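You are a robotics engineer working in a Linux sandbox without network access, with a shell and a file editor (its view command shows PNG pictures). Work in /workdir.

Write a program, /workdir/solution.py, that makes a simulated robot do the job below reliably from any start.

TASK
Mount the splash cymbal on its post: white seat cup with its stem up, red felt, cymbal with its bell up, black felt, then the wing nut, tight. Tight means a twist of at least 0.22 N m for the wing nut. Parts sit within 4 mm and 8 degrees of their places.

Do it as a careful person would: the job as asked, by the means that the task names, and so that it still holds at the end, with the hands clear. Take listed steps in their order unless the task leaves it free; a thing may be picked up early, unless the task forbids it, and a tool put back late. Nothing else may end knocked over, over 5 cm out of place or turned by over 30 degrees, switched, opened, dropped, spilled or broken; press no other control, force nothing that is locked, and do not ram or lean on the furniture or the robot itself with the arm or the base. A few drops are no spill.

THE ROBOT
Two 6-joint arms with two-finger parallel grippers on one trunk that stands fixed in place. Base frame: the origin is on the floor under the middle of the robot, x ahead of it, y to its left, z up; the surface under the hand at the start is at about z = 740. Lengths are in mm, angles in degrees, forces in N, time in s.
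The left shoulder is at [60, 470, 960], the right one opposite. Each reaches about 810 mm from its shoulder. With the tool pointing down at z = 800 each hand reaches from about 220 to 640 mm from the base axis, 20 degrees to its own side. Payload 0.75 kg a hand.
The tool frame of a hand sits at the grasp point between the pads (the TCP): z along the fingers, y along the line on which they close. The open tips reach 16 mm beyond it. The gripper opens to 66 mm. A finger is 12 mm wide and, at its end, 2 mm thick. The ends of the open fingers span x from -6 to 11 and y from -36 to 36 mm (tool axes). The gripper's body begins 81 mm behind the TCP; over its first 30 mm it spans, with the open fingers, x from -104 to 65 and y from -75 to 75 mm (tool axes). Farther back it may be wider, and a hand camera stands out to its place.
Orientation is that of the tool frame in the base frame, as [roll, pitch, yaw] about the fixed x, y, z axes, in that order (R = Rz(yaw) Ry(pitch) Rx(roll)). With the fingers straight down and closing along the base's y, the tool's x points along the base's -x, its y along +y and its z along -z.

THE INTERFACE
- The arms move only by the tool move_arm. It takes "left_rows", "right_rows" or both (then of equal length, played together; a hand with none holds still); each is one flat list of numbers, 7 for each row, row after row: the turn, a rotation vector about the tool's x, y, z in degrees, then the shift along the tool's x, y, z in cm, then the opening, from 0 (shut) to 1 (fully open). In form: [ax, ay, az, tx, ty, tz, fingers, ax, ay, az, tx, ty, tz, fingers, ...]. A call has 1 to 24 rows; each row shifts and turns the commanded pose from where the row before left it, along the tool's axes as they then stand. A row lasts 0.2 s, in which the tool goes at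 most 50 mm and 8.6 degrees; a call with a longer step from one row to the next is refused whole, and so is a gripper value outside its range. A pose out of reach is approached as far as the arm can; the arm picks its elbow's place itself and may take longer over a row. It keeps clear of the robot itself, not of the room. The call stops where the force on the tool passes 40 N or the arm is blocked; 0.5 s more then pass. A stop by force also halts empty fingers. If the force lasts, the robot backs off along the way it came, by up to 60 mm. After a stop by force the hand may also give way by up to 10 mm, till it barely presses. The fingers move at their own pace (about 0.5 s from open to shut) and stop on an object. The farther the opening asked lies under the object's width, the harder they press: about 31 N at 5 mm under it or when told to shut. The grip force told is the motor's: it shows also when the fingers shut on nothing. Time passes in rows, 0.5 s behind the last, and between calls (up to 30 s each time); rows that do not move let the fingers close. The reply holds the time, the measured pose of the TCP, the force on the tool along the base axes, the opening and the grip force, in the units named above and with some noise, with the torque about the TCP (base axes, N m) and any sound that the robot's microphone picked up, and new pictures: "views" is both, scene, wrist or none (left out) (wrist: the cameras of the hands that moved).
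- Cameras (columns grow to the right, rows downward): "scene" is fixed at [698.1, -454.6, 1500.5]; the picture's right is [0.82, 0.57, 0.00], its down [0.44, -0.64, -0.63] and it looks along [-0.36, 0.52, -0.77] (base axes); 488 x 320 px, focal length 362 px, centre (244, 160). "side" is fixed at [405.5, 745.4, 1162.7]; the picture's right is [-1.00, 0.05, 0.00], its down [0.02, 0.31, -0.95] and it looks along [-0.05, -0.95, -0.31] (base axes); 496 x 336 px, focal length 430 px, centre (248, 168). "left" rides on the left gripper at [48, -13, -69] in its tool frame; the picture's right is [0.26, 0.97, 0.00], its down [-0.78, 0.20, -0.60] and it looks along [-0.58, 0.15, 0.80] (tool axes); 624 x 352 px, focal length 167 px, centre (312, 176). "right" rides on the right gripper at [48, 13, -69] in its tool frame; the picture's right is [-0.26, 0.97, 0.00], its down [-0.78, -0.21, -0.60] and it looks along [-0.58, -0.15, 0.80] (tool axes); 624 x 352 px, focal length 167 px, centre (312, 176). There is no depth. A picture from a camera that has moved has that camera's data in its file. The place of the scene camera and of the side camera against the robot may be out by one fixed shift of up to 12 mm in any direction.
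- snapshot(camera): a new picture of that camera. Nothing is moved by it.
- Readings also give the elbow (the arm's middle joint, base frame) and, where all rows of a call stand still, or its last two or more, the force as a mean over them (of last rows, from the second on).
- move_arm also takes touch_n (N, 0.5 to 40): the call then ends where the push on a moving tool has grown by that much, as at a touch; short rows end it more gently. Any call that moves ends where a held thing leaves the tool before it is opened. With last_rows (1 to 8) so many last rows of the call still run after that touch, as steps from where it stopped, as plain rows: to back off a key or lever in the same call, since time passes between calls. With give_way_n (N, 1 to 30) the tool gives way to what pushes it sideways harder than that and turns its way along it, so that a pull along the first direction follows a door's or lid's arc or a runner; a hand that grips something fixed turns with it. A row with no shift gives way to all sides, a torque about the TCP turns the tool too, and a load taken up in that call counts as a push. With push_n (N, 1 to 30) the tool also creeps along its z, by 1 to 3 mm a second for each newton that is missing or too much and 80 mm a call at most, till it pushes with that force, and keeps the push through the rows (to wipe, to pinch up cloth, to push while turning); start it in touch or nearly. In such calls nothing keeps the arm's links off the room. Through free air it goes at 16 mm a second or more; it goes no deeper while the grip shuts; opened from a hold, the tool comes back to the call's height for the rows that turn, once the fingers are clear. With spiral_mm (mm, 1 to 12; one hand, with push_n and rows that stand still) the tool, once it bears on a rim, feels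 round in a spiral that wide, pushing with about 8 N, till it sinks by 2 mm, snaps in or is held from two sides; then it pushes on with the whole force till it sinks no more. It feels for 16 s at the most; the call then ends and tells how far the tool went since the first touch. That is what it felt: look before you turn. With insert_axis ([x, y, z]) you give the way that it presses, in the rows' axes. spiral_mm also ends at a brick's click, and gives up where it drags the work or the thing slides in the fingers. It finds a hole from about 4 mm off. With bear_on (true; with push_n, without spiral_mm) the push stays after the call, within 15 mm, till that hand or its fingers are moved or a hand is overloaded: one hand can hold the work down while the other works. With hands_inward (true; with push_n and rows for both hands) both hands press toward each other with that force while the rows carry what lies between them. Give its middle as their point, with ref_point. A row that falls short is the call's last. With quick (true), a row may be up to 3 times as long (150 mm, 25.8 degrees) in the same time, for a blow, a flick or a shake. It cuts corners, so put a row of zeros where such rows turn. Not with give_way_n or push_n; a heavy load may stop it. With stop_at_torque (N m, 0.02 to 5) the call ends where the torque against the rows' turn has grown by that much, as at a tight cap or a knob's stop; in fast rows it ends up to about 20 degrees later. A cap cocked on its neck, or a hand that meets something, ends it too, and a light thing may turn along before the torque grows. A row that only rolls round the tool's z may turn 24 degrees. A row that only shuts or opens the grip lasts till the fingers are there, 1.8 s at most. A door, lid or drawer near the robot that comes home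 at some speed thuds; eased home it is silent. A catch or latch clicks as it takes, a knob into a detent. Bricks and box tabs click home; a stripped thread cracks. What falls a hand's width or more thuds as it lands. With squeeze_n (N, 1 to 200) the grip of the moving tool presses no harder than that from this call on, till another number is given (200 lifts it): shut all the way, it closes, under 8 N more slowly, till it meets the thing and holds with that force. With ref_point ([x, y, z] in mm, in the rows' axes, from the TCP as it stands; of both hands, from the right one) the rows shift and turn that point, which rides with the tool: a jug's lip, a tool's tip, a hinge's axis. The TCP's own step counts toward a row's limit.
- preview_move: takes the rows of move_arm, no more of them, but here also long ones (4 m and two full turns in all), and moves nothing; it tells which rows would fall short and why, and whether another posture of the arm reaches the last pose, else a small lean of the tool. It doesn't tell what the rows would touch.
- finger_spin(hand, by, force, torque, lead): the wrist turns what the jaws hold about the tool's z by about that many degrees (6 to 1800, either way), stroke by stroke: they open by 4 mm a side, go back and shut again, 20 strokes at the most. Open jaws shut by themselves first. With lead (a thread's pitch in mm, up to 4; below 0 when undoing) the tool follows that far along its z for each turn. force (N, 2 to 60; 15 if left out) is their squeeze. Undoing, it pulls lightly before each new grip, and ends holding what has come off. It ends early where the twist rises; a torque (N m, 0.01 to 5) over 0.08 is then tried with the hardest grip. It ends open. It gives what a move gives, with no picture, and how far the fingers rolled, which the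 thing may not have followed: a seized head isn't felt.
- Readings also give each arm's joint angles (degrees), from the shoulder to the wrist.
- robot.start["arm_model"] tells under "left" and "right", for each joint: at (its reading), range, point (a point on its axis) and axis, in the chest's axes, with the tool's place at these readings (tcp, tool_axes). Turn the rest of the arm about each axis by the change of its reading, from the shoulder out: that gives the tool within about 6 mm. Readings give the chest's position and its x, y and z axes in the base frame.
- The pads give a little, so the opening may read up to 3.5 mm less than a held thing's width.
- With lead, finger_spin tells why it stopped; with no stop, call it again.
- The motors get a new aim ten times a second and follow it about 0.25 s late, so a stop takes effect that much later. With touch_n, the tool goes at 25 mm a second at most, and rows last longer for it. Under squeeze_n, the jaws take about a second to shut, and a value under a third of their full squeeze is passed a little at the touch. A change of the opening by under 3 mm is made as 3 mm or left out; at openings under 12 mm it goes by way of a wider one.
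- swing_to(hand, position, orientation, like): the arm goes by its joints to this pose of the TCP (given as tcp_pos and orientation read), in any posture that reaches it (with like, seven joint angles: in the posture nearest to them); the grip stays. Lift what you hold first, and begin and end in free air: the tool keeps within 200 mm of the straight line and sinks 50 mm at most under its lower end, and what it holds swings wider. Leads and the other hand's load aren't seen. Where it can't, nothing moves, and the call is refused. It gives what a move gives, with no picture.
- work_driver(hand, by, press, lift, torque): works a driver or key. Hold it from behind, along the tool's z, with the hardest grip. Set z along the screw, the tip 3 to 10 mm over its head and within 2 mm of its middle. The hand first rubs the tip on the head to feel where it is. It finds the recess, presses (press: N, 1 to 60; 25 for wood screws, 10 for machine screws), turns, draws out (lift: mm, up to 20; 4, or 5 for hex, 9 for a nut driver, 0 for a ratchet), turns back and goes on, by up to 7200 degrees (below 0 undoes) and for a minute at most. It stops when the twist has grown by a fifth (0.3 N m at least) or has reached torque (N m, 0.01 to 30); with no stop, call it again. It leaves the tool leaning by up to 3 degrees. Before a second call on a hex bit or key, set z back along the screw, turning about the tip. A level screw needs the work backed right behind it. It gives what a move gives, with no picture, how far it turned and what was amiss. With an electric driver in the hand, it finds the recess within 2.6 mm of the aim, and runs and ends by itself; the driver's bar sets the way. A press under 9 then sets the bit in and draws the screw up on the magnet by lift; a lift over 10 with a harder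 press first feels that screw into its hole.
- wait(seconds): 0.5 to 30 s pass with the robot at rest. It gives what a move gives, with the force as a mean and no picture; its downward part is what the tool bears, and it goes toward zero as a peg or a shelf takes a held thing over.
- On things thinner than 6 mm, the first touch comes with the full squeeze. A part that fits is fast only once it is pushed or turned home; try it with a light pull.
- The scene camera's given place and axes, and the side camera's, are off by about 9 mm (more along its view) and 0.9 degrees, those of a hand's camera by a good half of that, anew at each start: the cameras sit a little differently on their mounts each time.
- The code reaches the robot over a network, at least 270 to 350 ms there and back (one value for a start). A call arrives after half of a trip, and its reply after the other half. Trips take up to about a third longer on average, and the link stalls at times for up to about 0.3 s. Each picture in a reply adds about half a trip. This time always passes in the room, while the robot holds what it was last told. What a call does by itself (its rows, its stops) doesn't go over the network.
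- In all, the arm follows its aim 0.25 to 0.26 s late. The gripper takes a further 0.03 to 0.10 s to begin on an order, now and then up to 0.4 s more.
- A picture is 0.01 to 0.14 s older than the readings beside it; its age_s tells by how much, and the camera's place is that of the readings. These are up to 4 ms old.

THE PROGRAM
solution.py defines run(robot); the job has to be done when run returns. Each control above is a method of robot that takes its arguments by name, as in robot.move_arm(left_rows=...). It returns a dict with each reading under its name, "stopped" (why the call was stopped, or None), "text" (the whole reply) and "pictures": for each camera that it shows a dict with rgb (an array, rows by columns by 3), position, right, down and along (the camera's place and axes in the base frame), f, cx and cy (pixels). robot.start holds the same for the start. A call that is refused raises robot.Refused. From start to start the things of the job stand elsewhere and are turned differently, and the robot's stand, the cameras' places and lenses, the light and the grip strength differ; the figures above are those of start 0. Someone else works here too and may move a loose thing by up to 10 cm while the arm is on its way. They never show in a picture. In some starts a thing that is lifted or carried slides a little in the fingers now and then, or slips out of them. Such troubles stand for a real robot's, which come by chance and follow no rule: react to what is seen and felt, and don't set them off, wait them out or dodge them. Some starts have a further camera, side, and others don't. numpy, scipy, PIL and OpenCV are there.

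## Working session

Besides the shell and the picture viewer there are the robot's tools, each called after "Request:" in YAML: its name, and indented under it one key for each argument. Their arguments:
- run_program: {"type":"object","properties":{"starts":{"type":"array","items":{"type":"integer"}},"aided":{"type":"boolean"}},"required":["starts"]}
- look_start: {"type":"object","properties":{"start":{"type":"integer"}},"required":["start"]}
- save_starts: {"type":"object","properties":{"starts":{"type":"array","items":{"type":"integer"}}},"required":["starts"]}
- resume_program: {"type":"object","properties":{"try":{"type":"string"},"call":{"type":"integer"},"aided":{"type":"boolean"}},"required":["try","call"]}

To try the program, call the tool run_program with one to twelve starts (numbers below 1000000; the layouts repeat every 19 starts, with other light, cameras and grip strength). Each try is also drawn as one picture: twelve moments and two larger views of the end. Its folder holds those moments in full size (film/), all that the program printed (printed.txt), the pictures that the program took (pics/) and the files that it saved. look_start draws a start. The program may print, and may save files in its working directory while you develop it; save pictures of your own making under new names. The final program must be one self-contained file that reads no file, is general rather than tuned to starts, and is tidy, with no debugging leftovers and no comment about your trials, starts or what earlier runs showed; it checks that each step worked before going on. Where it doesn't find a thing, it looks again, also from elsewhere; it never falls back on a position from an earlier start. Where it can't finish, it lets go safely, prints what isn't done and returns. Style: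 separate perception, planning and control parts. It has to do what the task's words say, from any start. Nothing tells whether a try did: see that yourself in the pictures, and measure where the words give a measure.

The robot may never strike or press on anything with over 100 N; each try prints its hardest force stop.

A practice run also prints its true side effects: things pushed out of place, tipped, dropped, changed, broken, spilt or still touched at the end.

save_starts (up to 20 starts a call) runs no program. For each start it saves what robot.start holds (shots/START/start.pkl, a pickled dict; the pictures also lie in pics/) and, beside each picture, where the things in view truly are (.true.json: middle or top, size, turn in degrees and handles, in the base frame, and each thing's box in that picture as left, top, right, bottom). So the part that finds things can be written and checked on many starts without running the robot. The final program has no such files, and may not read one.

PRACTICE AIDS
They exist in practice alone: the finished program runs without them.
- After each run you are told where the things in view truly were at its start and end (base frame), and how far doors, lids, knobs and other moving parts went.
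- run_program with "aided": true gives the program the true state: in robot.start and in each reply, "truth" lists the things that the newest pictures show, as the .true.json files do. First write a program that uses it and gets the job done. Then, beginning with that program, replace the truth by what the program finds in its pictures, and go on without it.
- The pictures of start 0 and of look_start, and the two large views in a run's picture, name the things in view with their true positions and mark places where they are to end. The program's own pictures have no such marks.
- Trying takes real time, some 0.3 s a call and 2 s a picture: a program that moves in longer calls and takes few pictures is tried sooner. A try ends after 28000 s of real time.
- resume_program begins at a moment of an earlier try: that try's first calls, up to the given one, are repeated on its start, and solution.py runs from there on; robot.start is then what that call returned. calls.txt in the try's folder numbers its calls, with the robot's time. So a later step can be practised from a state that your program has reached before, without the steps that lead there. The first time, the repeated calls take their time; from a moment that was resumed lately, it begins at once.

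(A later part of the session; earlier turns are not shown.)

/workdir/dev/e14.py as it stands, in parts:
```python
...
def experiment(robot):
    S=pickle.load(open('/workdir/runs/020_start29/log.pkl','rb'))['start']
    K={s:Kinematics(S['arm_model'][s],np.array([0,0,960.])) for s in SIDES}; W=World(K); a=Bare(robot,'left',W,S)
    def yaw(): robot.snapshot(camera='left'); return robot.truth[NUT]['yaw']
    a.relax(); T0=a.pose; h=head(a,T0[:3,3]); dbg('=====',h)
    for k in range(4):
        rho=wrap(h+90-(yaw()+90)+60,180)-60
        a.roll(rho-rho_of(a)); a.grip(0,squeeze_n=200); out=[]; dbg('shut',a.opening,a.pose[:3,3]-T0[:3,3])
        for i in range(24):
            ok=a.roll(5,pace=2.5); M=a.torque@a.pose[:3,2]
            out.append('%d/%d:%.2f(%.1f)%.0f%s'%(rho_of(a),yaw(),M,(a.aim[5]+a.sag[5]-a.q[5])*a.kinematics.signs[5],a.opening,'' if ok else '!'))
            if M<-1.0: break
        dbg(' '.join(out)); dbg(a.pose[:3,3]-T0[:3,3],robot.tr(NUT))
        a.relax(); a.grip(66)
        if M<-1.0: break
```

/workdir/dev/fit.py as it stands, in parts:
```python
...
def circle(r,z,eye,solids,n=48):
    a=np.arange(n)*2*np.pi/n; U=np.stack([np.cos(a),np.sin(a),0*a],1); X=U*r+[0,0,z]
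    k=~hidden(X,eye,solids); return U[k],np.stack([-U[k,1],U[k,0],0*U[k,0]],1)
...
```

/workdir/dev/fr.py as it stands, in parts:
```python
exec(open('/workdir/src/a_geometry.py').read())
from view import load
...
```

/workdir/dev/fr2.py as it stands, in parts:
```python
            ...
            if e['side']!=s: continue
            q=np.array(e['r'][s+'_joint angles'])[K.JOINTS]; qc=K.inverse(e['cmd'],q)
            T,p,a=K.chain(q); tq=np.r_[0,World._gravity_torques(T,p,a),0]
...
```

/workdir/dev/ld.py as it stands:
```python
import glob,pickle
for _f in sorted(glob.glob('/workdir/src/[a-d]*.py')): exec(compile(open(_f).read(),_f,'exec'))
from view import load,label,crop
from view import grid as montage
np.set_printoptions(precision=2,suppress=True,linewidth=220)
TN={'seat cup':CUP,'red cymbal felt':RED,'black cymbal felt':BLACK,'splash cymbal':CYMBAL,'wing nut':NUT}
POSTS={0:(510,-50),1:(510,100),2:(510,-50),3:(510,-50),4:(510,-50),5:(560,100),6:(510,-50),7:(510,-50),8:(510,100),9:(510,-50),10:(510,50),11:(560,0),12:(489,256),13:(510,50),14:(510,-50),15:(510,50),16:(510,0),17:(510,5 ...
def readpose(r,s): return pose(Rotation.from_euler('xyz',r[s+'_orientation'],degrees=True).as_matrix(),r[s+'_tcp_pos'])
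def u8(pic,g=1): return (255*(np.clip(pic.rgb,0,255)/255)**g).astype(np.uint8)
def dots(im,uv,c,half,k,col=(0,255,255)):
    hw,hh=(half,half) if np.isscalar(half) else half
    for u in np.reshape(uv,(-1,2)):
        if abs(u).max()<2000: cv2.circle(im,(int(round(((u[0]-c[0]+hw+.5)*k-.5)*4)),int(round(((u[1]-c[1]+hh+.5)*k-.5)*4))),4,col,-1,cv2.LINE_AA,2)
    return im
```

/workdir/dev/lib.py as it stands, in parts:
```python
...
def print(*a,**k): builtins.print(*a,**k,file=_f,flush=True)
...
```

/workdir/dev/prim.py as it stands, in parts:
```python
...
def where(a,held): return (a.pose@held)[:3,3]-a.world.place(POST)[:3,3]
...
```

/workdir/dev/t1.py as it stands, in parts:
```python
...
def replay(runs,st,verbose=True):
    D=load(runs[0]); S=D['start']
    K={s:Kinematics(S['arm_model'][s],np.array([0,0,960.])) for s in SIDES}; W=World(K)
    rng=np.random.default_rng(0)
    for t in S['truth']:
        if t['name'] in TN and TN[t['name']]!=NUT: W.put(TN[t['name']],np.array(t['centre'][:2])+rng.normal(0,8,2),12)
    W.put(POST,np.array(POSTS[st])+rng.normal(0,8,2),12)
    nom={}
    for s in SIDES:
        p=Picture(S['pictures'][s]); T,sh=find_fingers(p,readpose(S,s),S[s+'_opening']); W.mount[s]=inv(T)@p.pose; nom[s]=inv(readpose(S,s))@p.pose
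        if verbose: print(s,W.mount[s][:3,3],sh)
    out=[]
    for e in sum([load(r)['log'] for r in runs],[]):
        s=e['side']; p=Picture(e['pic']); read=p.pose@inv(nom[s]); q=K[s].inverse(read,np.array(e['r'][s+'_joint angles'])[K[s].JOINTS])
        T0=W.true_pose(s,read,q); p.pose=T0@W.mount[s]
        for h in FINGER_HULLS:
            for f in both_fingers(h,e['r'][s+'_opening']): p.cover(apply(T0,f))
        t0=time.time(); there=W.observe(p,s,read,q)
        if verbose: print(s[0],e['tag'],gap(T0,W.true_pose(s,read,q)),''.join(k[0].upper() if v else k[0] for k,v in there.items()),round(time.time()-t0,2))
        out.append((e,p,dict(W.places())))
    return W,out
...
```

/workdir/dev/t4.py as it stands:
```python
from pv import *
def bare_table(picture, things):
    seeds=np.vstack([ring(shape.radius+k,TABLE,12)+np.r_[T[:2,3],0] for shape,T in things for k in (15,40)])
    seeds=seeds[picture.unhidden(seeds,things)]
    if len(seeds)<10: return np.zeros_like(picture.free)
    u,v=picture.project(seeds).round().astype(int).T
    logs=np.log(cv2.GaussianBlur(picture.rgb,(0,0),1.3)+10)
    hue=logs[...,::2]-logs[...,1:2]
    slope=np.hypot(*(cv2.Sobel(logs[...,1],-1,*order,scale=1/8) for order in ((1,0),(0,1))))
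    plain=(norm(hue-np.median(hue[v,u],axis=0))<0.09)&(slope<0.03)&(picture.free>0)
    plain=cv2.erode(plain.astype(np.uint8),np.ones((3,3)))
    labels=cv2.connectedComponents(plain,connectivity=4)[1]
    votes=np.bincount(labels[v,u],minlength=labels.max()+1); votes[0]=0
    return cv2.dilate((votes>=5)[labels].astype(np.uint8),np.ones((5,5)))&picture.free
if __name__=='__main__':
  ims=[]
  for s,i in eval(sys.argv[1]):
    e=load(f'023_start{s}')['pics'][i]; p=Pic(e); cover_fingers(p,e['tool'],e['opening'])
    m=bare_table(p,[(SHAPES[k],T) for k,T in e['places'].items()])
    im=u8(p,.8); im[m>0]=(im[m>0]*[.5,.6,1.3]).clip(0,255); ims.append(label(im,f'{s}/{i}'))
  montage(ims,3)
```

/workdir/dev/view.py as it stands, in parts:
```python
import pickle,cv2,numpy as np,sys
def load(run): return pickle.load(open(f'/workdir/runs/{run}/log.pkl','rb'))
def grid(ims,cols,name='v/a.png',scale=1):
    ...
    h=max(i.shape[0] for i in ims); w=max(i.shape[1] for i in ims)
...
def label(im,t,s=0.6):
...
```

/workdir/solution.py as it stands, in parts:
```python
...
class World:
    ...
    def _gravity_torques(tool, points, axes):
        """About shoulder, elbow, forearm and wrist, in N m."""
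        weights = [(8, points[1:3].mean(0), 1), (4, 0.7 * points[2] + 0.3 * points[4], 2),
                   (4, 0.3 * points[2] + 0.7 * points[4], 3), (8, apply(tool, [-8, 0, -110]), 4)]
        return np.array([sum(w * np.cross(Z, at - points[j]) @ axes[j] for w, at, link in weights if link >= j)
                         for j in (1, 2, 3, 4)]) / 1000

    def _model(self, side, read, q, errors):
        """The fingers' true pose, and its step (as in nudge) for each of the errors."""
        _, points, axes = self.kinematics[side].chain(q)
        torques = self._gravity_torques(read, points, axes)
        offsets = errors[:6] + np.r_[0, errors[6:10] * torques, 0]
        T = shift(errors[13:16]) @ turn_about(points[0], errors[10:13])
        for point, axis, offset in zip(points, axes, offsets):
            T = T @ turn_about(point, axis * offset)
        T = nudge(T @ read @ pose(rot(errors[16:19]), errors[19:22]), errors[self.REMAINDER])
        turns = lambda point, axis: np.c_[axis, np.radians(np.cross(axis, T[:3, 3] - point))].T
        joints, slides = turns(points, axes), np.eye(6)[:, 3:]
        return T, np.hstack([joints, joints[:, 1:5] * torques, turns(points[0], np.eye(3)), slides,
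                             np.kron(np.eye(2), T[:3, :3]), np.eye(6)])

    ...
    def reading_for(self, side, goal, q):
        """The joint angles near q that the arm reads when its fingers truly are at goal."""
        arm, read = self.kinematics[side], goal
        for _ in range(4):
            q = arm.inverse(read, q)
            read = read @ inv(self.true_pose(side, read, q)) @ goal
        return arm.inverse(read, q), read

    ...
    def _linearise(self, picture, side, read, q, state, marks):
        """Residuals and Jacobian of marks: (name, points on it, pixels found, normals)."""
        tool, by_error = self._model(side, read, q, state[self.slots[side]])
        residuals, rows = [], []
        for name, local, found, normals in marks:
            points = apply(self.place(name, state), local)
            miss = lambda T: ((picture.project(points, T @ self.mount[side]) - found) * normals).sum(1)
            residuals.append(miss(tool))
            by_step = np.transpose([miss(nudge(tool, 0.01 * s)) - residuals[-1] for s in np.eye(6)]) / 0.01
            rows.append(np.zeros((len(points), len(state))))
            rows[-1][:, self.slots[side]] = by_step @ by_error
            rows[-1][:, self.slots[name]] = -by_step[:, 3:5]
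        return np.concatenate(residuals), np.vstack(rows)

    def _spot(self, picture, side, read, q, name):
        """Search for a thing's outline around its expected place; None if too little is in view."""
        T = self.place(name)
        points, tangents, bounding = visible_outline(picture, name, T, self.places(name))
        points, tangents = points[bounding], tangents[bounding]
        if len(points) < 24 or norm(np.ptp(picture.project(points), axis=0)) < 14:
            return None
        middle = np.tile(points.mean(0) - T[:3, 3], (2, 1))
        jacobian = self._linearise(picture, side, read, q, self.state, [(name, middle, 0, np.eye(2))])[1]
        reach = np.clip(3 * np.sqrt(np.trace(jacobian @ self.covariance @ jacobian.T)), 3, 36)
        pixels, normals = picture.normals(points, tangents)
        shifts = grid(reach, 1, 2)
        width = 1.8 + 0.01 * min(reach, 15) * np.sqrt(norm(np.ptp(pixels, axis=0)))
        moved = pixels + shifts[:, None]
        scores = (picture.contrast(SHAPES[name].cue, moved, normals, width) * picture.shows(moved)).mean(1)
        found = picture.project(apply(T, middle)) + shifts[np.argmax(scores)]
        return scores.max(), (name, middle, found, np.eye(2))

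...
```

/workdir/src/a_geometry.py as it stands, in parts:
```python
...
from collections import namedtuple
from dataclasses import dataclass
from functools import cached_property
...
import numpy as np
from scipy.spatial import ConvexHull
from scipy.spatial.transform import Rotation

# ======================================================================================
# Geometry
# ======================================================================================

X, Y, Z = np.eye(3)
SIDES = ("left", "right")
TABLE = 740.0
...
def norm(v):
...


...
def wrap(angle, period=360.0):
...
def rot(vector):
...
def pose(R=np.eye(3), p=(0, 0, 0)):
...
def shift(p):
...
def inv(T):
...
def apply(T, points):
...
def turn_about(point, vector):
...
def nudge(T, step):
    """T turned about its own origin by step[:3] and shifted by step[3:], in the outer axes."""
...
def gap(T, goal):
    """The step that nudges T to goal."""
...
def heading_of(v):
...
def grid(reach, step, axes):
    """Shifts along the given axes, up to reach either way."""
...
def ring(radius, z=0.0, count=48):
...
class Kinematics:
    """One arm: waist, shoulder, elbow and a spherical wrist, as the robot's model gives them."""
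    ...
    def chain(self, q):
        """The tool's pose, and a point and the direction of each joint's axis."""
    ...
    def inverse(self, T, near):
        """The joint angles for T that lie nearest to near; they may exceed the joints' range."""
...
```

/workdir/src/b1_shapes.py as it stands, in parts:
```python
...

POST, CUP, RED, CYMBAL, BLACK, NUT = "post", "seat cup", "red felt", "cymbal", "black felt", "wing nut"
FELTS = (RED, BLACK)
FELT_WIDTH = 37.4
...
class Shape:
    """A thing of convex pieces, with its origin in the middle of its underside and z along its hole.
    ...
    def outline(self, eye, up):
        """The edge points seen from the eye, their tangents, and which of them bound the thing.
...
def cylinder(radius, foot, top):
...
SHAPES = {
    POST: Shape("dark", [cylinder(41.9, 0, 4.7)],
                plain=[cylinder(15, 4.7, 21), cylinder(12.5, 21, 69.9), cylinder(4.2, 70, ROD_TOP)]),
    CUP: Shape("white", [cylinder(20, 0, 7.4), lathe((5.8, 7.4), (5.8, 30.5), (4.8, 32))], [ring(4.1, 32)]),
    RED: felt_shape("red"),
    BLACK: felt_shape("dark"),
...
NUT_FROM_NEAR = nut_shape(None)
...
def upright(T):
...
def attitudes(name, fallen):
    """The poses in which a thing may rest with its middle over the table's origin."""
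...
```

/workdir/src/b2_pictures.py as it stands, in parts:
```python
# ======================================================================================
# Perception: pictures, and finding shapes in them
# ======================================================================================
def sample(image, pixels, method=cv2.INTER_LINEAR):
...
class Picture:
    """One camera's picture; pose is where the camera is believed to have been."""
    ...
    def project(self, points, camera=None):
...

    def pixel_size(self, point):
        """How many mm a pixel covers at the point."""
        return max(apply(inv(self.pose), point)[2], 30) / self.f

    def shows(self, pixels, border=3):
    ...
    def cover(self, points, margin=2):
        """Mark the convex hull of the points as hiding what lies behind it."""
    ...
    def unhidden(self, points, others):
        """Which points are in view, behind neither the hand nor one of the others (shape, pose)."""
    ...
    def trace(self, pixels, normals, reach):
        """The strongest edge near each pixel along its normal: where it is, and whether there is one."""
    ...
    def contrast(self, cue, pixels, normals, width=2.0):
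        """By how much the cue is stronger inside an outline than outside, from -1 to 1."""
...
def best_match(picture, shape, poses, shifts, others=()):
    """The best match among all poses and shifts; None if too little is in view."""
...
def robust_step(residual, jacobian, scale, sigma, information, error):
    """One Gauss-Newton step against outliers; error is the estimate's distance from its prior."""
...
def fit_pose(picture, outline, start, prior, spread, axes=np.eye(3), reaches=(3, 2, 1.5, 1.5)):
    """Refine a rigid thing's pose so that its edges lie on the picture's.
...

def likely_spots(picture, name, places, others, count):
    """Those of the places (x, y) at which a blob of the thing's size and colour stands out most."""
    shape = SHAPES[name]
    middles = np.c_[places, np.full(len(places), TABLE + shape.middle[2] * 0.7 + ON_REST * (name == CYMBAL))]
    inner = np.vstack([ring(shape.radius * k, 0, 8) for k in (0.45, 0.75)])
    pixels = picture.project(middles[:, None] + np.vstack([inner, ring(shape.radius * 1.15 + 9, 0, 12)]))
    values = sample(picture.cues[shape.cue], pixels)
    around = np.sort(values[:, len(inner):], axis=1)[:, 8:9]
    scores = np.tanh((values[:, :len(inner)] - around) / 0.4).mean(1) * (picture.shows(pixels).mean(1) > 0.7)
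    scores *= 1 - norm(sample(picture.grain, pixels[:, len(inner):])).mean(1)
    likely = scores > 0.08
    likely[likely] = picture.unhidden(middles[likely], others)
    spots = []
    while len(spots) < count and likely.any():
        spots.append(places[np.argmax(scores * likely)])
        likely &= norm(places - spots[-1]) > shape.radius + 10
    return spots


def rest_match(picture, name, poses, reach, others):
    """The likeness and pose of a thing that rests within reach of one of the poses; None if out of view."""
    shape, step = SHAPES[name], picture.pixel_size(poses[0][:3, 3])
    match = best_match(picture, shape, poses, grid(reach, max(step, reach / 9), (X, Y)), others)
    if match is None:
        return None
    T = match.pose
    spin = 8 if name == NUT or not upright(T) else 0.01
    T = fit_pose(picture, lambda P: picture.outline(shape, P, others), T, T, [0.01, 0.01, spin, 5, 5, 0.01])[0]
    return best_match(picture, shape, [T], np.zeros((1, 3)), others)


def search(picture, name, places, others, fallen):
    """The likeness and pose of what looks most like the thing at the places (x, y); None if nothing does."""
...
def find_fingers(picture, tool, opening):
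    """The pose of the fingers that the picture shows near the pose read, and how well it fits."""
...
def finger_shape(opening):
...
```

View /workdir/v/a.png

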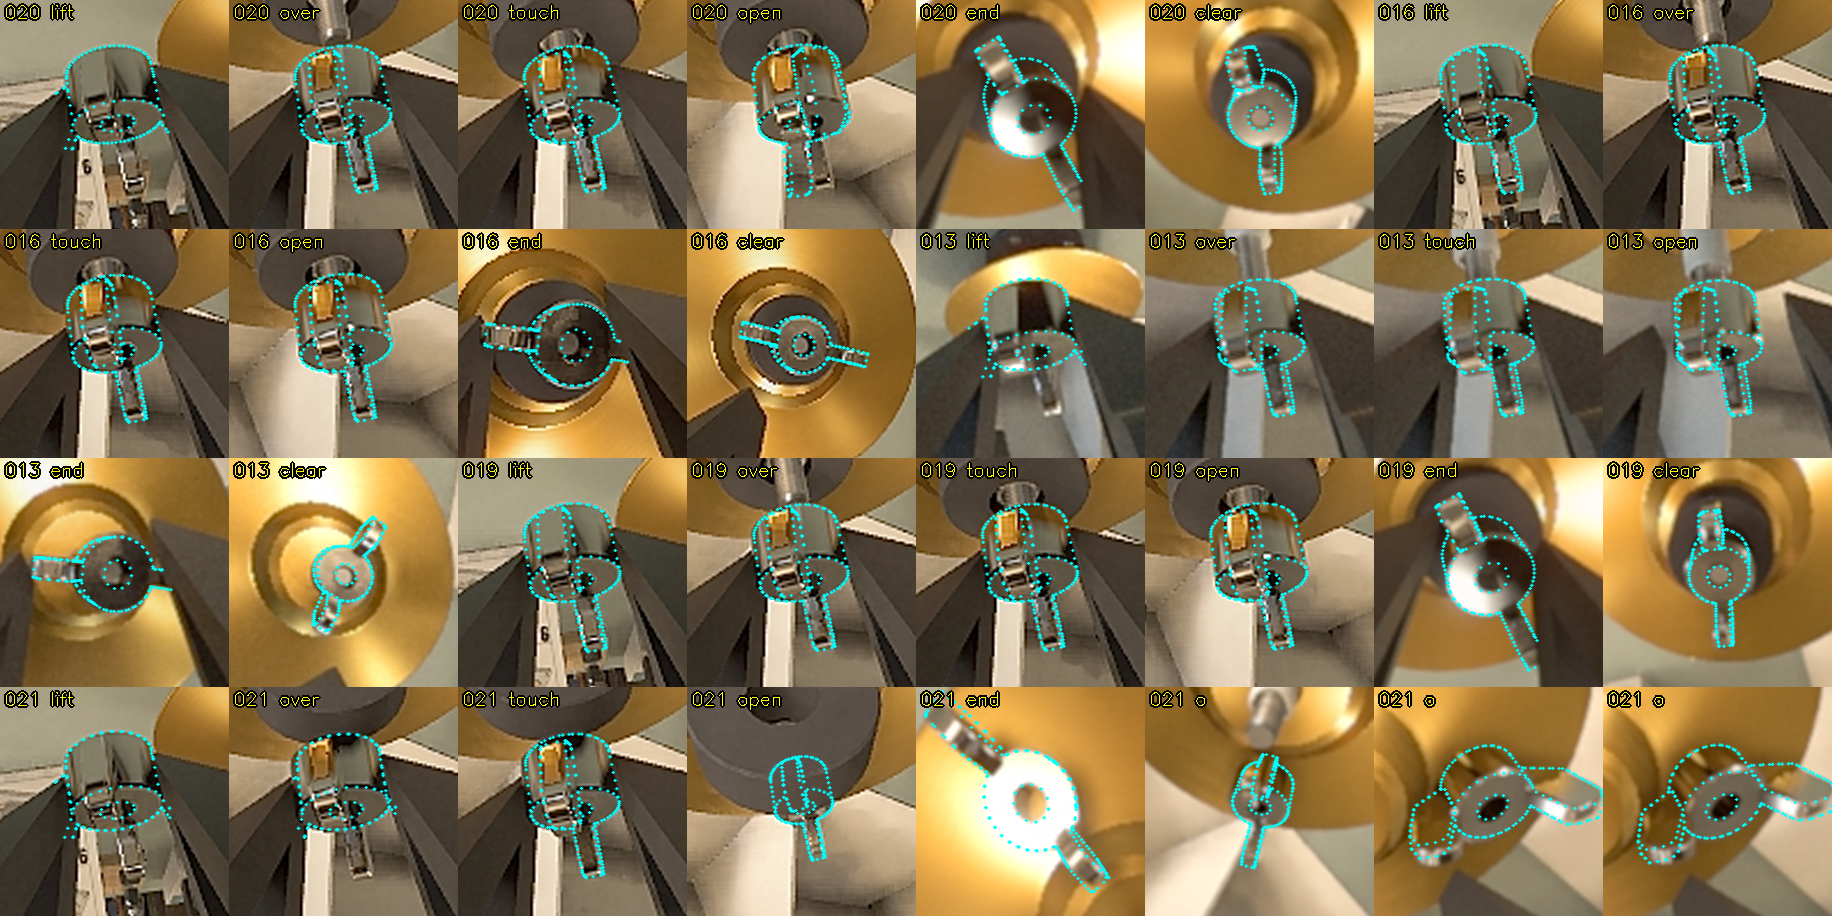

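```bash
cd /workdir; python - <<'EOF'
s=open('src/b1_shapes.py').read()
s=s.replace('''POST, CUP, RED, CYMBAL, BLACK, NUT = "post", "seat cup", "red felt", "cymbal", "black felt", "wing nut"
''','''POST, REST = "post", "cymbal rest"
PARTS = CUP, RED, CYMBAL, BLACK, NUT = "seat cup", "red felt", "cymbal", "black felt", "wing nut"
''')
s=s.replace('''    CUP: Shape("white"''','''    REST: Shape(None, [cylinder(40, 0, 15)], plain=[cylinder(17, 15, 62), cylinder(5, 62, 70)]),
    CUP: Shape("white"''')
open('src/b1_shapes.py','w').write(s)

s=open('src/b2_pictures.py').read()
s=s.replace('''    shape, step = SHAPES[name], picture.pixel_size(poses[0][:3, 3])
    match = best_match(picture, shape, poses, grid(reach, max(step, reach / 9), (X, Y)), others)
    if match is None:
        return None
    T = match.pose
    spin = 8 if name == NUT or not upright(T) else 0.01
    T = fit_pose(picture, lambda P: picture.outline(shape, P, others), T, T, [0.01, 0.01, spin, 5, 5, 0.01])[0]
    return best_match(picture, shape, [T], np.zeros((1, 3)), others)
''','''    step = picture.pixel_size(poses[0][:3, 3])
    shape = NUT_FROM_NEAR if name == NUT and upright(poses[0]) and step < 0.8 else SHAPES[name]
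    match = best_match(picture, shape, poses, grid(reach, max(step, reach / 9), (X, Y)), others)
    spin = 8 if name == NUT or not upright(poses[0]) else 0.01
    return match and refine(picture, shape, match.pose, [0.01, 0.01, spin, 5, 5, 0.01], others)
''')
s=s.replace('''def likely_spots(''','''def refine(picture, shape, T, spread, others, axes=np.eye(3)):
    T = fit_pose(picture, lambda P: picture.outline(shape, P, others), T, T, spread, axes)[0]
    return best_match(picture, shape, [T], np.zeros((1, 3)), others)


def likely_spots(''')
s=s.replace("    likely = scores > 0.08\n","    likely = (scores > 0.08) & (picture.pixel_size(middles) < 2.2 + shape.radius / 60)\n")
s=s.replace('''    def pixel_size(self, point):
        """How many mm a pixel covers at the point."""
        return max(apply(inv(self.pose), point)[2], 30) / self.f''','''    def pixel_size(self, points):
        """How many mm a pixel covers at the points."""
        return np.maximum(apply(inv(self.pose), points)[..., 2], 30) / self.f''')
s=s.replace('''

# ======================================================================================
# Perception: the fingers''','''

def bare_table(picture, things):
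    """The mask of the smooth, evenly tinted area that surrounds the things (shape, pose)."""
    seeds = np.vstack([ring(shape.radius + k, TABLE, 12) + np.r_[T[:2, 3], 0] for shape, T in things for k in (15, 40)])
    u, v = picture.project(seeds[picture.unhidden(seeds, things)]).round().astype(int).T
    if len(u) < 10:
        return np.zeros_like(picture.free)
    logs = np.log(cv2.GaussianBlur(picture.rgb, (0, 0), 1.3) + 10)
    hue = logs[..., ::2] - logs[..., 1:2]
    slope = np.hypot(*(cv2.Sobel(logs[..., 1], -1, *order, scale=1 / 8) for order in ((1, 0), (0, 1))))
    plain = (norm(hue - np.median(hue[v, u], axis=0)) < 0.09) & (slope < 0.03) & (picture.free > 0)
    labels = cv2.connectedComponents(cv2.erode(plain.astype(np.uint8), np.ones((3, 3))), connectivity=4)[1]
    votes = np.bincount(labels[v, u], minlength=labels.max() + 1)
    votes[0] = 0
    return cv2.dilate((votes >= 5)[labels].astype(np.uint8), np.ones((5, 5))) & picture.free


# ======================================================================================
# Perception: the fingers''')
s+='''

class View(Picture):
    """A picture from a hand's camera, with that arm's readings and its fingers masked."""

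    def __init__(self, data, side, read, q, opening, mount):
        super().__init__(data)
        self.side, self.read, self.q, self.opening, self.mount = side, read, q, opening, mount
        self.fingers = finger_shape(opening + 1)
        for finger in self.fingers.pieces:
            self.cover(apply(self.tool, finger))

    @property
    def tool(self):
        return self.pose @ inv(self.mount)

    def close_up(self):
        """The picture without masks, and the fingers as a thing that hides only what is behind them."""
        bare = copy(self)
        bare.free = np.ones_like(self.free)
        return bare, [(self.fingers, self.tool)]
'''
open('src/b2_pictures.py','w').write(s)
s=open('src/a_geometry.py').read()
s=s.replace("from dataclasses import dataclass","from copy import copy\nfrom dataclasses import dataclass").replace("from scipy.spatial import ConvexHull","from scipy.ndimage import distance_transform_edt\nfrom scipy.spatial import ConvexHull")
open('src/a_geometry.py','w').write(s)
EOF
cat > src/b3_world.py <<'EOF'


# ======================================================================================
# Perception: where the hands and the things truly are
# ======================================================================================

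# The least likeness at which a thing counts as recognised.
RECOGNISED = {POST: 0.6, CYMBAL: 0.5, RED: 0.65, BLACK: 0.7, CUP: 0.5, NUT: 0.33}


class World:
    """A Kalman filter for the errors of each arm's readings and the places (x, y) of the things.

    An arm's errors are: joint offsets (6), sag under gravity (4), the pose of its foot (6), the
    pose of its fingers (6), and a small remainder (6) that changes as the arm moves.
    """

    ARM_SPREAD = np.r_[0.7, 1, 1, 1.8, 1.8, 2.2, [0.2] * 4, 0.5, 0.5, 0.3, 6, 6, 5,
                       0.6, 0.6, 1.5, 1.5, 1.5, 1.5, [0.15] * 3, [0.5] * 3]
    REMAINDER = slice(22, 28)

    def __init__(self, kinematics):
        count = len(self.ARM_SPREAD)
        self.kinematics = kinematics
        self.slots = {side: np.arange(count) + count * i for i, side in enumerate(SIDES)}
        self.slots.update({name: np.arange(2) + 2 * count + 2 * i for i, name in enumerate(SHAPES)})
        self.state = np.zeros(2 * count + 2 * len(SHAPES))
        self.covariance = np.diag(np.r_[self.ARM_SPREAD, self.ARM_SPREAD, np.ones(2 * len(SHAPES))] ** 2)
        self.attitudes = {}
        self.on_post = set()
        self.last_look = {}

    # ---- the things

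    def put(self, name, T, spread):
        """Note that a thing rests at about pose T, whatever was known of it before."""
        slot = self.slots[name]
        self.state[slot] = T[:2, 3]
        self.covariance[slot, :] = self.covariance[:, slot] = 0
        self.covariance[slot, slot] = spread ** 2
        self.attitudes[name] = pose(T[:3, :3], Z * T[2, 3])
        self.on_post.discard(name)

    def tie(self, name, base, attitude, play):
        """Note that a thing is centred on another, within the play."""
        slot, other = self.slots[name], self.slots[base]
        self.state[slot] = self.state[other]
        self.covariance[slot, :] = self.covariance[other, :]
        self.covariance[:, slot] = self.covariance[:, other]
        self.covariance[slot, slot] += play ** 2
        self.attitudes[name] = attitude

    def stack(self, name, T):
        self.tie(name, POST, pose(T[:3, :3], Z * T[2, 3]), 0.3 if name in (CUP, NUT) else 0.8)
        self.on_post.add(name)

    def forget(self, name):
        self.attitudes.pop(name, None)
        self.on_post.discard(name)

    def place(self, name, state=None):
        return shift([*(self.state if state is None else state)[self.slots[name]], 0]) @ self.attitudes[name]

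    def things(self, without=(), state=None):
        return [(SHAPES[name], self.place(name, state)) for name in self.attitudes if name not in without]

    def is_landmark(self, name):
        """Round things that stand level are followed by the filter; others are matched one by one."""
        level = self.attitudes[name][2, 2] > 0.9999
        return level and name not in (NUT, REST) and not (name == CYMBAL and name in self.on_post)

    def find(self, name, views, places, fallen=False):
        """Search the views for a thing and note the place that they agree on most."""
        matches = [search(self.aim(view), name, places, self.things([name, REST][:1 + (name == CYMBAL)]), fallen)
                   for view in views]
        matches = [match for match in matches if match and match.score > RECOGNISED[name]]
        if matches:
            middles = np.array([apply(match.pose, SHAPES[name].middle) for match in matches])
            weights = np.array([match.score - 0.7 * RECOGNISED[name] for match in matches]) ** 2
            support = (norm(middles[:, None] - middles) < 40) @ weights
            self.put(name, matches[np.argmax(support + weights)].pose, 20)
        return bool(matches)

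    # ---- the arms

    @staticmethod
    def _gravity_torques(tool, points, axes):
        """About shoulder, elbow, forearm and wrist, in N m."""
        weights = [(8, points[1:3].mean(0), 1), (4, 0.7 * points[2] + 0.3 * points[4], 2),
                   (4, 0.3 * points[2] + 0.7 * points[4], 3), (8, apply(tool, [-8, 0, -110]), 4)]
        return np.array([sum(w * np.cross(Z, at - points[j]) @ axes[j] for w, at, link in weights if link >= j)
                         for j in (1, 2, 3, 4)]) / 1000

    def _model(self, side, read, q, errors):
        """The fingers' true pose, and its step (as in nudge) for each of the errors."""
        _, points, axes = self.kinematics[side].chain(q)
        torques = self._gravity_torques(read, points, axes)
        offsets = errors[:6] + np.r_[0, errors[6:10] * torques, 0]
        T = shift(errors[13:16]) @ turn_about(points[0], errors[10:13])
        for point, axis, offset in zip(points, axes, offsets):
            T = T @ turn_about(point, axis * offset)
        T = nudge(T @ read @ pose(rot(errors[16:19]), errors[19:22]), errors[self.REMAINDER])
        turns = lambda point, axis: np.c_[axis, np.radians(np.cross(axis, T[:3, 3] - point))].T
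        joints, slides = turns(points, axes), np.eye(6)[:, 3:]
        return T, np.hstack([joints, joints[:, 1:5] * torques, turns(points[0], np.eye(3)), slides,
                             np.kron(np.eye(2), T[:3, :3]), np.eye(6)])

    def true_pose(self, side, read, q):
        return self._model(side, read, q, self.state[self.slots[side]])[0]

    def reading_for(self, side, goal, q):
        """The joint angles near q that the arm reads when its fingers truly are at goal."""
        arm, read = self.kinematics[side], goal
        for _ in range(4):
            q = arm.inverse(read, q)
            read = read @ inv(self.true_pose(side, read, q)) @ goal
        return arm.inverse(read, q)

    def nominal(self, side, goals):
        """The goals as a flawless arm would have to reach them, by the errors of foot and fingers."""
        errors = self.state[self.slots[side]]
        foot = shift(errors[13:16]) @ turn_about(self.kinematics[side].points[0], errors[10:13])
        return inv(foot) @ goals @ inv(pose(rot(errors[16:19]), errors[19:22]))

    # ---- learning from pictures

    def aim(self, view, state=None):
        """Give the view the best known pose of its camera."""
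        errors = (self.state if state is None else state)[self.slots[view.side]]
        view.pose = self._model(view.side, view.read, view.q, errors)[0] @ view.mount
        return view

    def _let_remainder_change(self, view):
        step = gap(self.last_look.get(view.side, view.read), view.read)
        kept = np.exp(-0.02 - norm(step[:3]) / 30 - norm(step[3:]) / 120)
        slot = self.slots[view.side][self.REMAINDER]
        self.state[slot] *= kept
        self.covariance[slot, :] *= kept
        self.covariance[:, slot] *= kept
        self.covariance[slot, slot] += (1 - kept ** 2) * self.ARM_SPREAD[self.REMAINDER] ** 2
        self.last_look[view.side] = view.read

    def _linearise(self, view, state, marks):
        """Residuals and Jacobian of marks: (name, points on it, pixels found, normals)."""
        tool, by_error = self._model(view.side, view.read, view.q, state[self.slots[view.side]])
        residuals, rows = [], []
        for name, offsets, found, normals in marks:
            points = self.place(name, state)[:3, 3] + offsets
            miss = lambda T: ((view.project(points, T @ view.mount) - found) * normals).sum(1)
            residuals.append(miss(tool))
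            by_step = np.transpose([miss(nudge(tool, 0.01 * s)) - residuals[-1] for s in np.eye(6)]) / 0.01
            rows.append(np.zeros((len(points), len(state))))
            rows[-1][:, self.slots[view.side]] = by_step @ by_error
            rows[-1][:, self.slots[name]] = -by_step[:, 3:5]
        return np.concatenate(residuals), np.vstack(rows)

    def _outline(self, view, name, state):
        return view.outline(SHAPES[name], self.place(name, state), self.things([name], state))

    def _spot(self, view, name):
        """Search for a thing's outline around its expected place; None if too little is in view."""
        points, tangents, bounding, share = self._outline(view, name, self.state)
        points, tangents = points[bounding], tangents[bounding]
        if len(points) < 24 or share < 0.25 or norm(np.ptp(view.project(points), axis=0)) < 14:
            return None
        middle = np.tile(points.mean(0), (2, 1))
        offsets = middle - self.place(name)[:3, 3]
        jacobian = self._linearise(view, self.state, [(name, offsets, 0, np.eye(2))])[1]
        reach = np.clip(3 * np.sqrt(np.trace(jacobian @ self.covariance @ jacobian.T)), 3, 36)
        pixels, normals = view.normals(points, tangents)
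        shifts = grid(reach, 1, np.eye(2))
        width = 1.8 + 0.01 * min(reach, 15) * np.sqrt(norm(np.ptp(pixels, axis=0)))
        moved = pixels + shifts[:, None]
        scores = (view.contrast(SHAPES[name].cue, moved, normals, width) * view.shows(moved)).mean(1)
        return scores.max(), (name, offsets, view.project(middle) + shifts[np.argmax(scores)], np.eye(2))

    def _trace(self, view, name, state, reach):
        """The edges found along a thing's outline as a mark, and the share that lies close to it."""
        points, tangents = self._outline(view, name, state)[:2]
        if len(points) < 12:
            return 0.0, None
        pixels, normals = view.normals(points, tangents)
        found, good = view.trace(pixels, normals, reach)
        mark = name, points[good] - self.place(name, state)[:3, 3], found[good], normals[good]
        return np.mean(good & (norm(found - pixels) < max(0.8, reach - 1))), mark

    def observe(self, view):
        """Learn from a view. Returns, for each landmark that should show, whether it is there."""
        self._let_remainder_change(view)
        spots = {name: self._spot(self.aim(view), name) for name in self.attitudes if self.is_landmark(name)}
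        there = {name: spot[0] > 0.5 for name, spot in spots.items() if spot}
        marks = [spots[name][1] for name in there if there[name]]
        information, state = np.linalg.inv(self.covariance), self.state.copy()
        for scale in (20, 6, 3) if marks else ():
            state += robust_step(*self._linearise(view, state, marks), scale, 1.0, information, state - self.state)[0]
        for reach in (3, 2, 1.5):
            traces = {name: self._trace(self.aim(view, state), name, state, reach) for name, *_ in marks}
            there.update({name: share > (0.2 if reach > 1.5 else 0.45) for name, (share, _) in traces.items()})
            marks = [mark for name, (_, mark) in traces.items() if there[name]]
            for _ in range(2 if marks else 0):
                residual, jacobian = self._linearise(view, state, marks)
                step, hessian = robust_step(residual, jacobian, reach / 3, 0.7, information, state - self.state)
                state += step
        if marks:
            self.state, self.covariance = state, np.linalg.inv(hessian)
        self.aim(view)
        return there


# ======================================================================================
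# Perception: the room over the table
# ======================================================================================

class HeightMap:
    """How high things other than the known ones may stand: what is seen against bare table is empty."""

    CELL, TALL, ROBOT_FRONT, ROBOT_PLATE = 6.0, 280.0, 270.0, 95.0
    CORNER = np.array([120.0, -720.0, TABLE])

    def __init__(self):
        self.cells = self.CORNER + self.CELL * np.moveaxis(np.mgrid[:115, :240, :1][..., 0], 0, -1)
        self.heights = np.where(self.cells[..., 0] < self.ROBOT_FRONT, self.ROBOT_PLATE, self.TALL)
        self.distances = None

    def carve(self, views, things):
        for view in views:
            table = bare_table(view, things)
            for height in np.r_[0:60:6, 60:self.TALL:20]:
                higher = self.heights > height
                pixels = view.project(self.cells[higher] + Z * height)
                empty = view.shows(pixels) & (sample(table, pixels[:, None], cv2.INTER_NEAREST)[:, 0] > 0)
                self.heights[higher] = np.where(empty, height, self.heights[higher])
        for shape, T in things:
            self.heights[norm((self.cells - apply(T, shape.middle))[..., :2]) < 1.2 * shape.radius + 12] = 0
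        levels = np.arange(1, self.TALL / self.CELL + 12) * self.CELL
        self.distances = (distance_transform_edt(levels > self.heights[..., None]) - 0.5) * self.CELL

    def clearance(self, points):
        index = np.clip(np.round((points - self.CORNER) / self.CELL - Z), 0, np.array(self.distances.shape) - 1)
        return self.distances[tuple(np.moveaxis(index.astype(int), -1, 0))]
EOF
cat > dev/off.py <<'EOF'
# offline survey from the logs, without truth
from ld import *
PLACES=grid(500,5,np.eye(2))+[480,0]; PLACES=PLACES[(PLACES[:,0]>250)&(PLACES[:,0]<700)]
def offline(s):
    D=load(f'{"023" if s<48 else "024"}_start{s}'); S=D['start']
    K={k:Kinematics(S['arm_model'][k],np.array([0,0,960.])) for k in SIDES}; W=World(K); views=[]; mounts={}; asread={}
    for k in SIDES:
        p=Picture(S['pictures'][k]); rd=readpose(S,k); mounts[k]=inv(find_fingers(p,rd,S[k+'_opening'])[0])@p.pose; asread[k]=inv(rd)@p.pose
    for i,e in enumerate(D['pics']):
        if e['tag'] not in('start','survey'): continue
        k=D['calls'][e['n']-1][1]['camera']; r=S if e['tag']=='start' else D['calls'][e['n']-2][2]
        rd=readpose(r,k); q=K[k].inverse(rd,np.array(r[k+'_joint angles'])[Kinematics.JOINTS]); C=rd@asread[k]
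        views.append(View(dict(rgb=e['rgb'],f=e['f'],cx=e['centre'][0]+.5,cy=e['centre'][1]+.5,right=C[:3,0],down=C[:3,1],along=C[:3,2],position=C[:3,3]),k,rd,q,r[k+'_opening'],mounts[k]))
    for n in (POST,CYMBAL,RED,BLACK,CUP): W.find(n,views,PLACES)
    W.tie(REST,CYMBAL,shift(Z*TABLE),1.0)
    log=[''.join(k[0].upper() if v else k[0] for k,v in W.observe(v).items()) for v in views]
    W.find(NUT,views,PLACES)
    M=HeightMap(); M.carve([W.aim(v) for v in views],W.things())
    truth=D['pics'][-1]['truth']
    err={n[:3]:(apply(W.place(n),SHAPES[n].middle)[:2]-(POSTS[s%19] if n==POST else truth[n]['centre'][:2])).round().astype(int).tolist() if n in W.attitudes else None for n in (POST,*PARTS)}
    print(s,*[f'{k}{v}' for k,v in err.items()],round(wrap(heading_of(W.place(NUT)[:3,0])-truth[NUT]['yaw'])),' '.join(log),flush=True)
    return dict(state=W.state,cov=W.covariance,att=W.attitudes,heights=M.heights,model=S['arm_model'],mounts=mounts)
if __name__=='__main__':
    import sys
    for s in eval(sys.argv[1]): pickle.dump(offline(s),open(f'/tmp/w{s}.pkl','wb'))
EOF
cd dev; export OMP_NUM_THREADS=1; (python off.py 'range(48,57)' > /tmp/n.txt 2>&1 &) ; time python off.py 'range(38,48)'; while pgrep -f off.py >/dev/null; do sleep 3; done; cat /tmp/n.txt
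```

```text
38 pos[-2, -3] sea[-2, -3] redNone cym[-1, -2] bla[-3, -4] win[-2, -4] -1 CBS CBS PCBS PCBS PCBS CS PCS CS PCBS PBS PCBS PCS
39 pos[5, -2] sea[4, -2] red[5, -1] cym[6, -1] bla[3, -4] win[4, -6] 2 PcRBS CRBS PCRBS PCRBS PBS PCS PBS PRBS PCRBS BS PCRBS PCRBS
40 pos[5, -3] sea[4, -1] red[2, -6] cym[4, 1] bla[4, -2] win[-188, -21] -161 PCRBS PCRBS PCBS PCRBS PCRBS CS PCRBS PCRBS PCRBS PRBS PCBS PCRBS
41 pos[0, 3] sea[1, 2] red[2, 1] cym[-2, 4] bla[2, 3] win[0, 1] 0 PCr pRBS PCRS PCRS PCRS C PCB PcRS PCRBS PBS PCB PCB
42 pos[2, -7] sea[4, -5] red[2, -8] cym[3, -6] bla[1, -8] win[-30, -256] 82 CBS CRB CS PCBS PCBS CS PCRB CRB PCRBS PRB PCRS PCRB
43 pos[-2, 0] sea[-3, 1] red[-2, -2] cym[-4, 2] bla[-3, -1] win[-122, -119] -155 pCRBS CRBS CBS PCBS PRBS PCBS PRB BS CRBS R PCRBS PRB
44 pos[2, -6] sea[2, -6] red[2, -8] cym[2, -4] bla[1, -5] win[0, -5] -1 CB PCRBS PCBS PCB PCRBS CB PCBS CRB PCRBS PRBS PCBS PCBS
45 pos[9, -3] sea[9, -5] red[10, -3] cym[8, -2] bla[9, -3] win[9, -5] 3 PCBS PCBS PCB PCB PCBS C PCBS PCBS PCRBS PRBS PCRB PCRBS
46 pos[7, -2] sea[11, -2] red[8, -5] cym[5, -1] bla[8, -2] win[5, -1] 2 PCRB PCRS CRB PCRBS PRS PCB PCRBS P PcRS R PCRBS PCRS
47 pos[2, 0] sea[5, -3] red[1, -1] cym[0, 0] bla[2, -1] win[2, -1] 1 CRBS PCRBS PCRBS PCRBS PCRBS CRB PCRBS PCRBS PCRBS PRB PCRB PCRB
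48 pos[5, -2] sea[5, -2] red[4, -3] cym[5, 0] bla[4, -4] win[2, -2] -1 PCR cRBS CRS PCRS PRBS PC PCS RB PCRBS RBS PCRBS PCBS
49 pos[11, 0] sea[9, -2] red[9, 0] cym[11, 1] bla[8, -1] win[-55, -215] 82 CRBS PRBS CRBS PCRBS PCRBS PCR PCRBS CRBS PCRBS PRBS PCRB PRBS
50 pos[-20, 2] sea[4, 1] red[4, 3] cym[2, 3] bla[3, 1] win[-174, -232] 14 PCRS pCB PCBS PCRBS RBS PCRBS PCRBS PBS PBS B PCBS PCRBS
51 pos[0, -3] sea[-1, -3] red[0, -4] cym[0, -2] bla[0, -5] win[0, -2] 0 PCBS PCRBS CRBS PCRBS PCRBS PCS PCRBS PCBS PCRBS RBS PCRS PCRBS
52 pos[1, -6] sea[1, -6] red[1, -5] cym[1, -4] bla[0, -6] win[0, -5] -1 CRB PCBS PCB PCRB PCRB CR PCRB PCRBS PCBS PBS PCRBS PCRBS
53 pos[6, 0] sea[6, 1] red[6, 0] cym[6, 1] bla[6, 0] win[6, 0] 2 PCRBS PCRBS PCRS PCRBS PRBS PCRS PRBS PCRBS PCRBS PRB PCRBS PCRBS
54 pos[1, 0] sea[0, 0] red[1, -2] cym[0, 1] bla[1, -1] win[-139, 265] -4 PCRBS CRBS PCBS PCBS PCRBS PCBS PCRBS CRBS PCRBS PRB PCBS PRBS
55 pos[0, -1] sea[2, -2] red[0, -2] cym[-2, 0] bla[1, -4] win[-75, -120] -115 PCRB RBS CRB PCRBS PRBS PCR PRBS PcRB PCRBS RBS PCRS PRBS
56 pos[1, 1] sea[1, 2] red[0, -3] cym[-2, 2] bla[2, 0] win[1, 0] -3 PCRS PCRB PCR PCRS PRBS PCS PCRBS PRS PCRBS RB PCBS PCRB
real	3m11.443s
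user	3m8.887s
sys	0m0.766s
```

```bash
cd /workdir/dev; cat > maps.py <<'EOF'
from ld import *
ims=[]
for s in range(38,57):
    w=pickle.load(open(f'/tmp/w{s}.pkl','rb')); H=w['heights']
    im=cv2.applyColorMap((255*np.sqrt(H/280)).astype(np.uint8),cv2.COLORMAP_VIRIDIS)[...,::-1]; im=cv2.resize(im,None,fx=2,fy=2,interpolation=0)
    for i,n in enumerate(SHAPES):
        if n in w['att']:
            xy=w['state'][56+2*i:58+2*i]; c=((xy-[120,-720])/3)[::-1].astype(int)
            cv2.circle(im,tuple(map(int,c)),int(SHAPES[n].radius/3),{NUT:(0,255,255),RED:(255,0,0),BLACK:(0,0,0),CUP:(255,255,255)}.get(n,(255,200,0)),1)
    ims.append(label(np.ascontiguousarray(im[::-1,::-1]),str(s%19)))
montage(ims,4)
EOF
python maps.py
```

```text
(no output)
```

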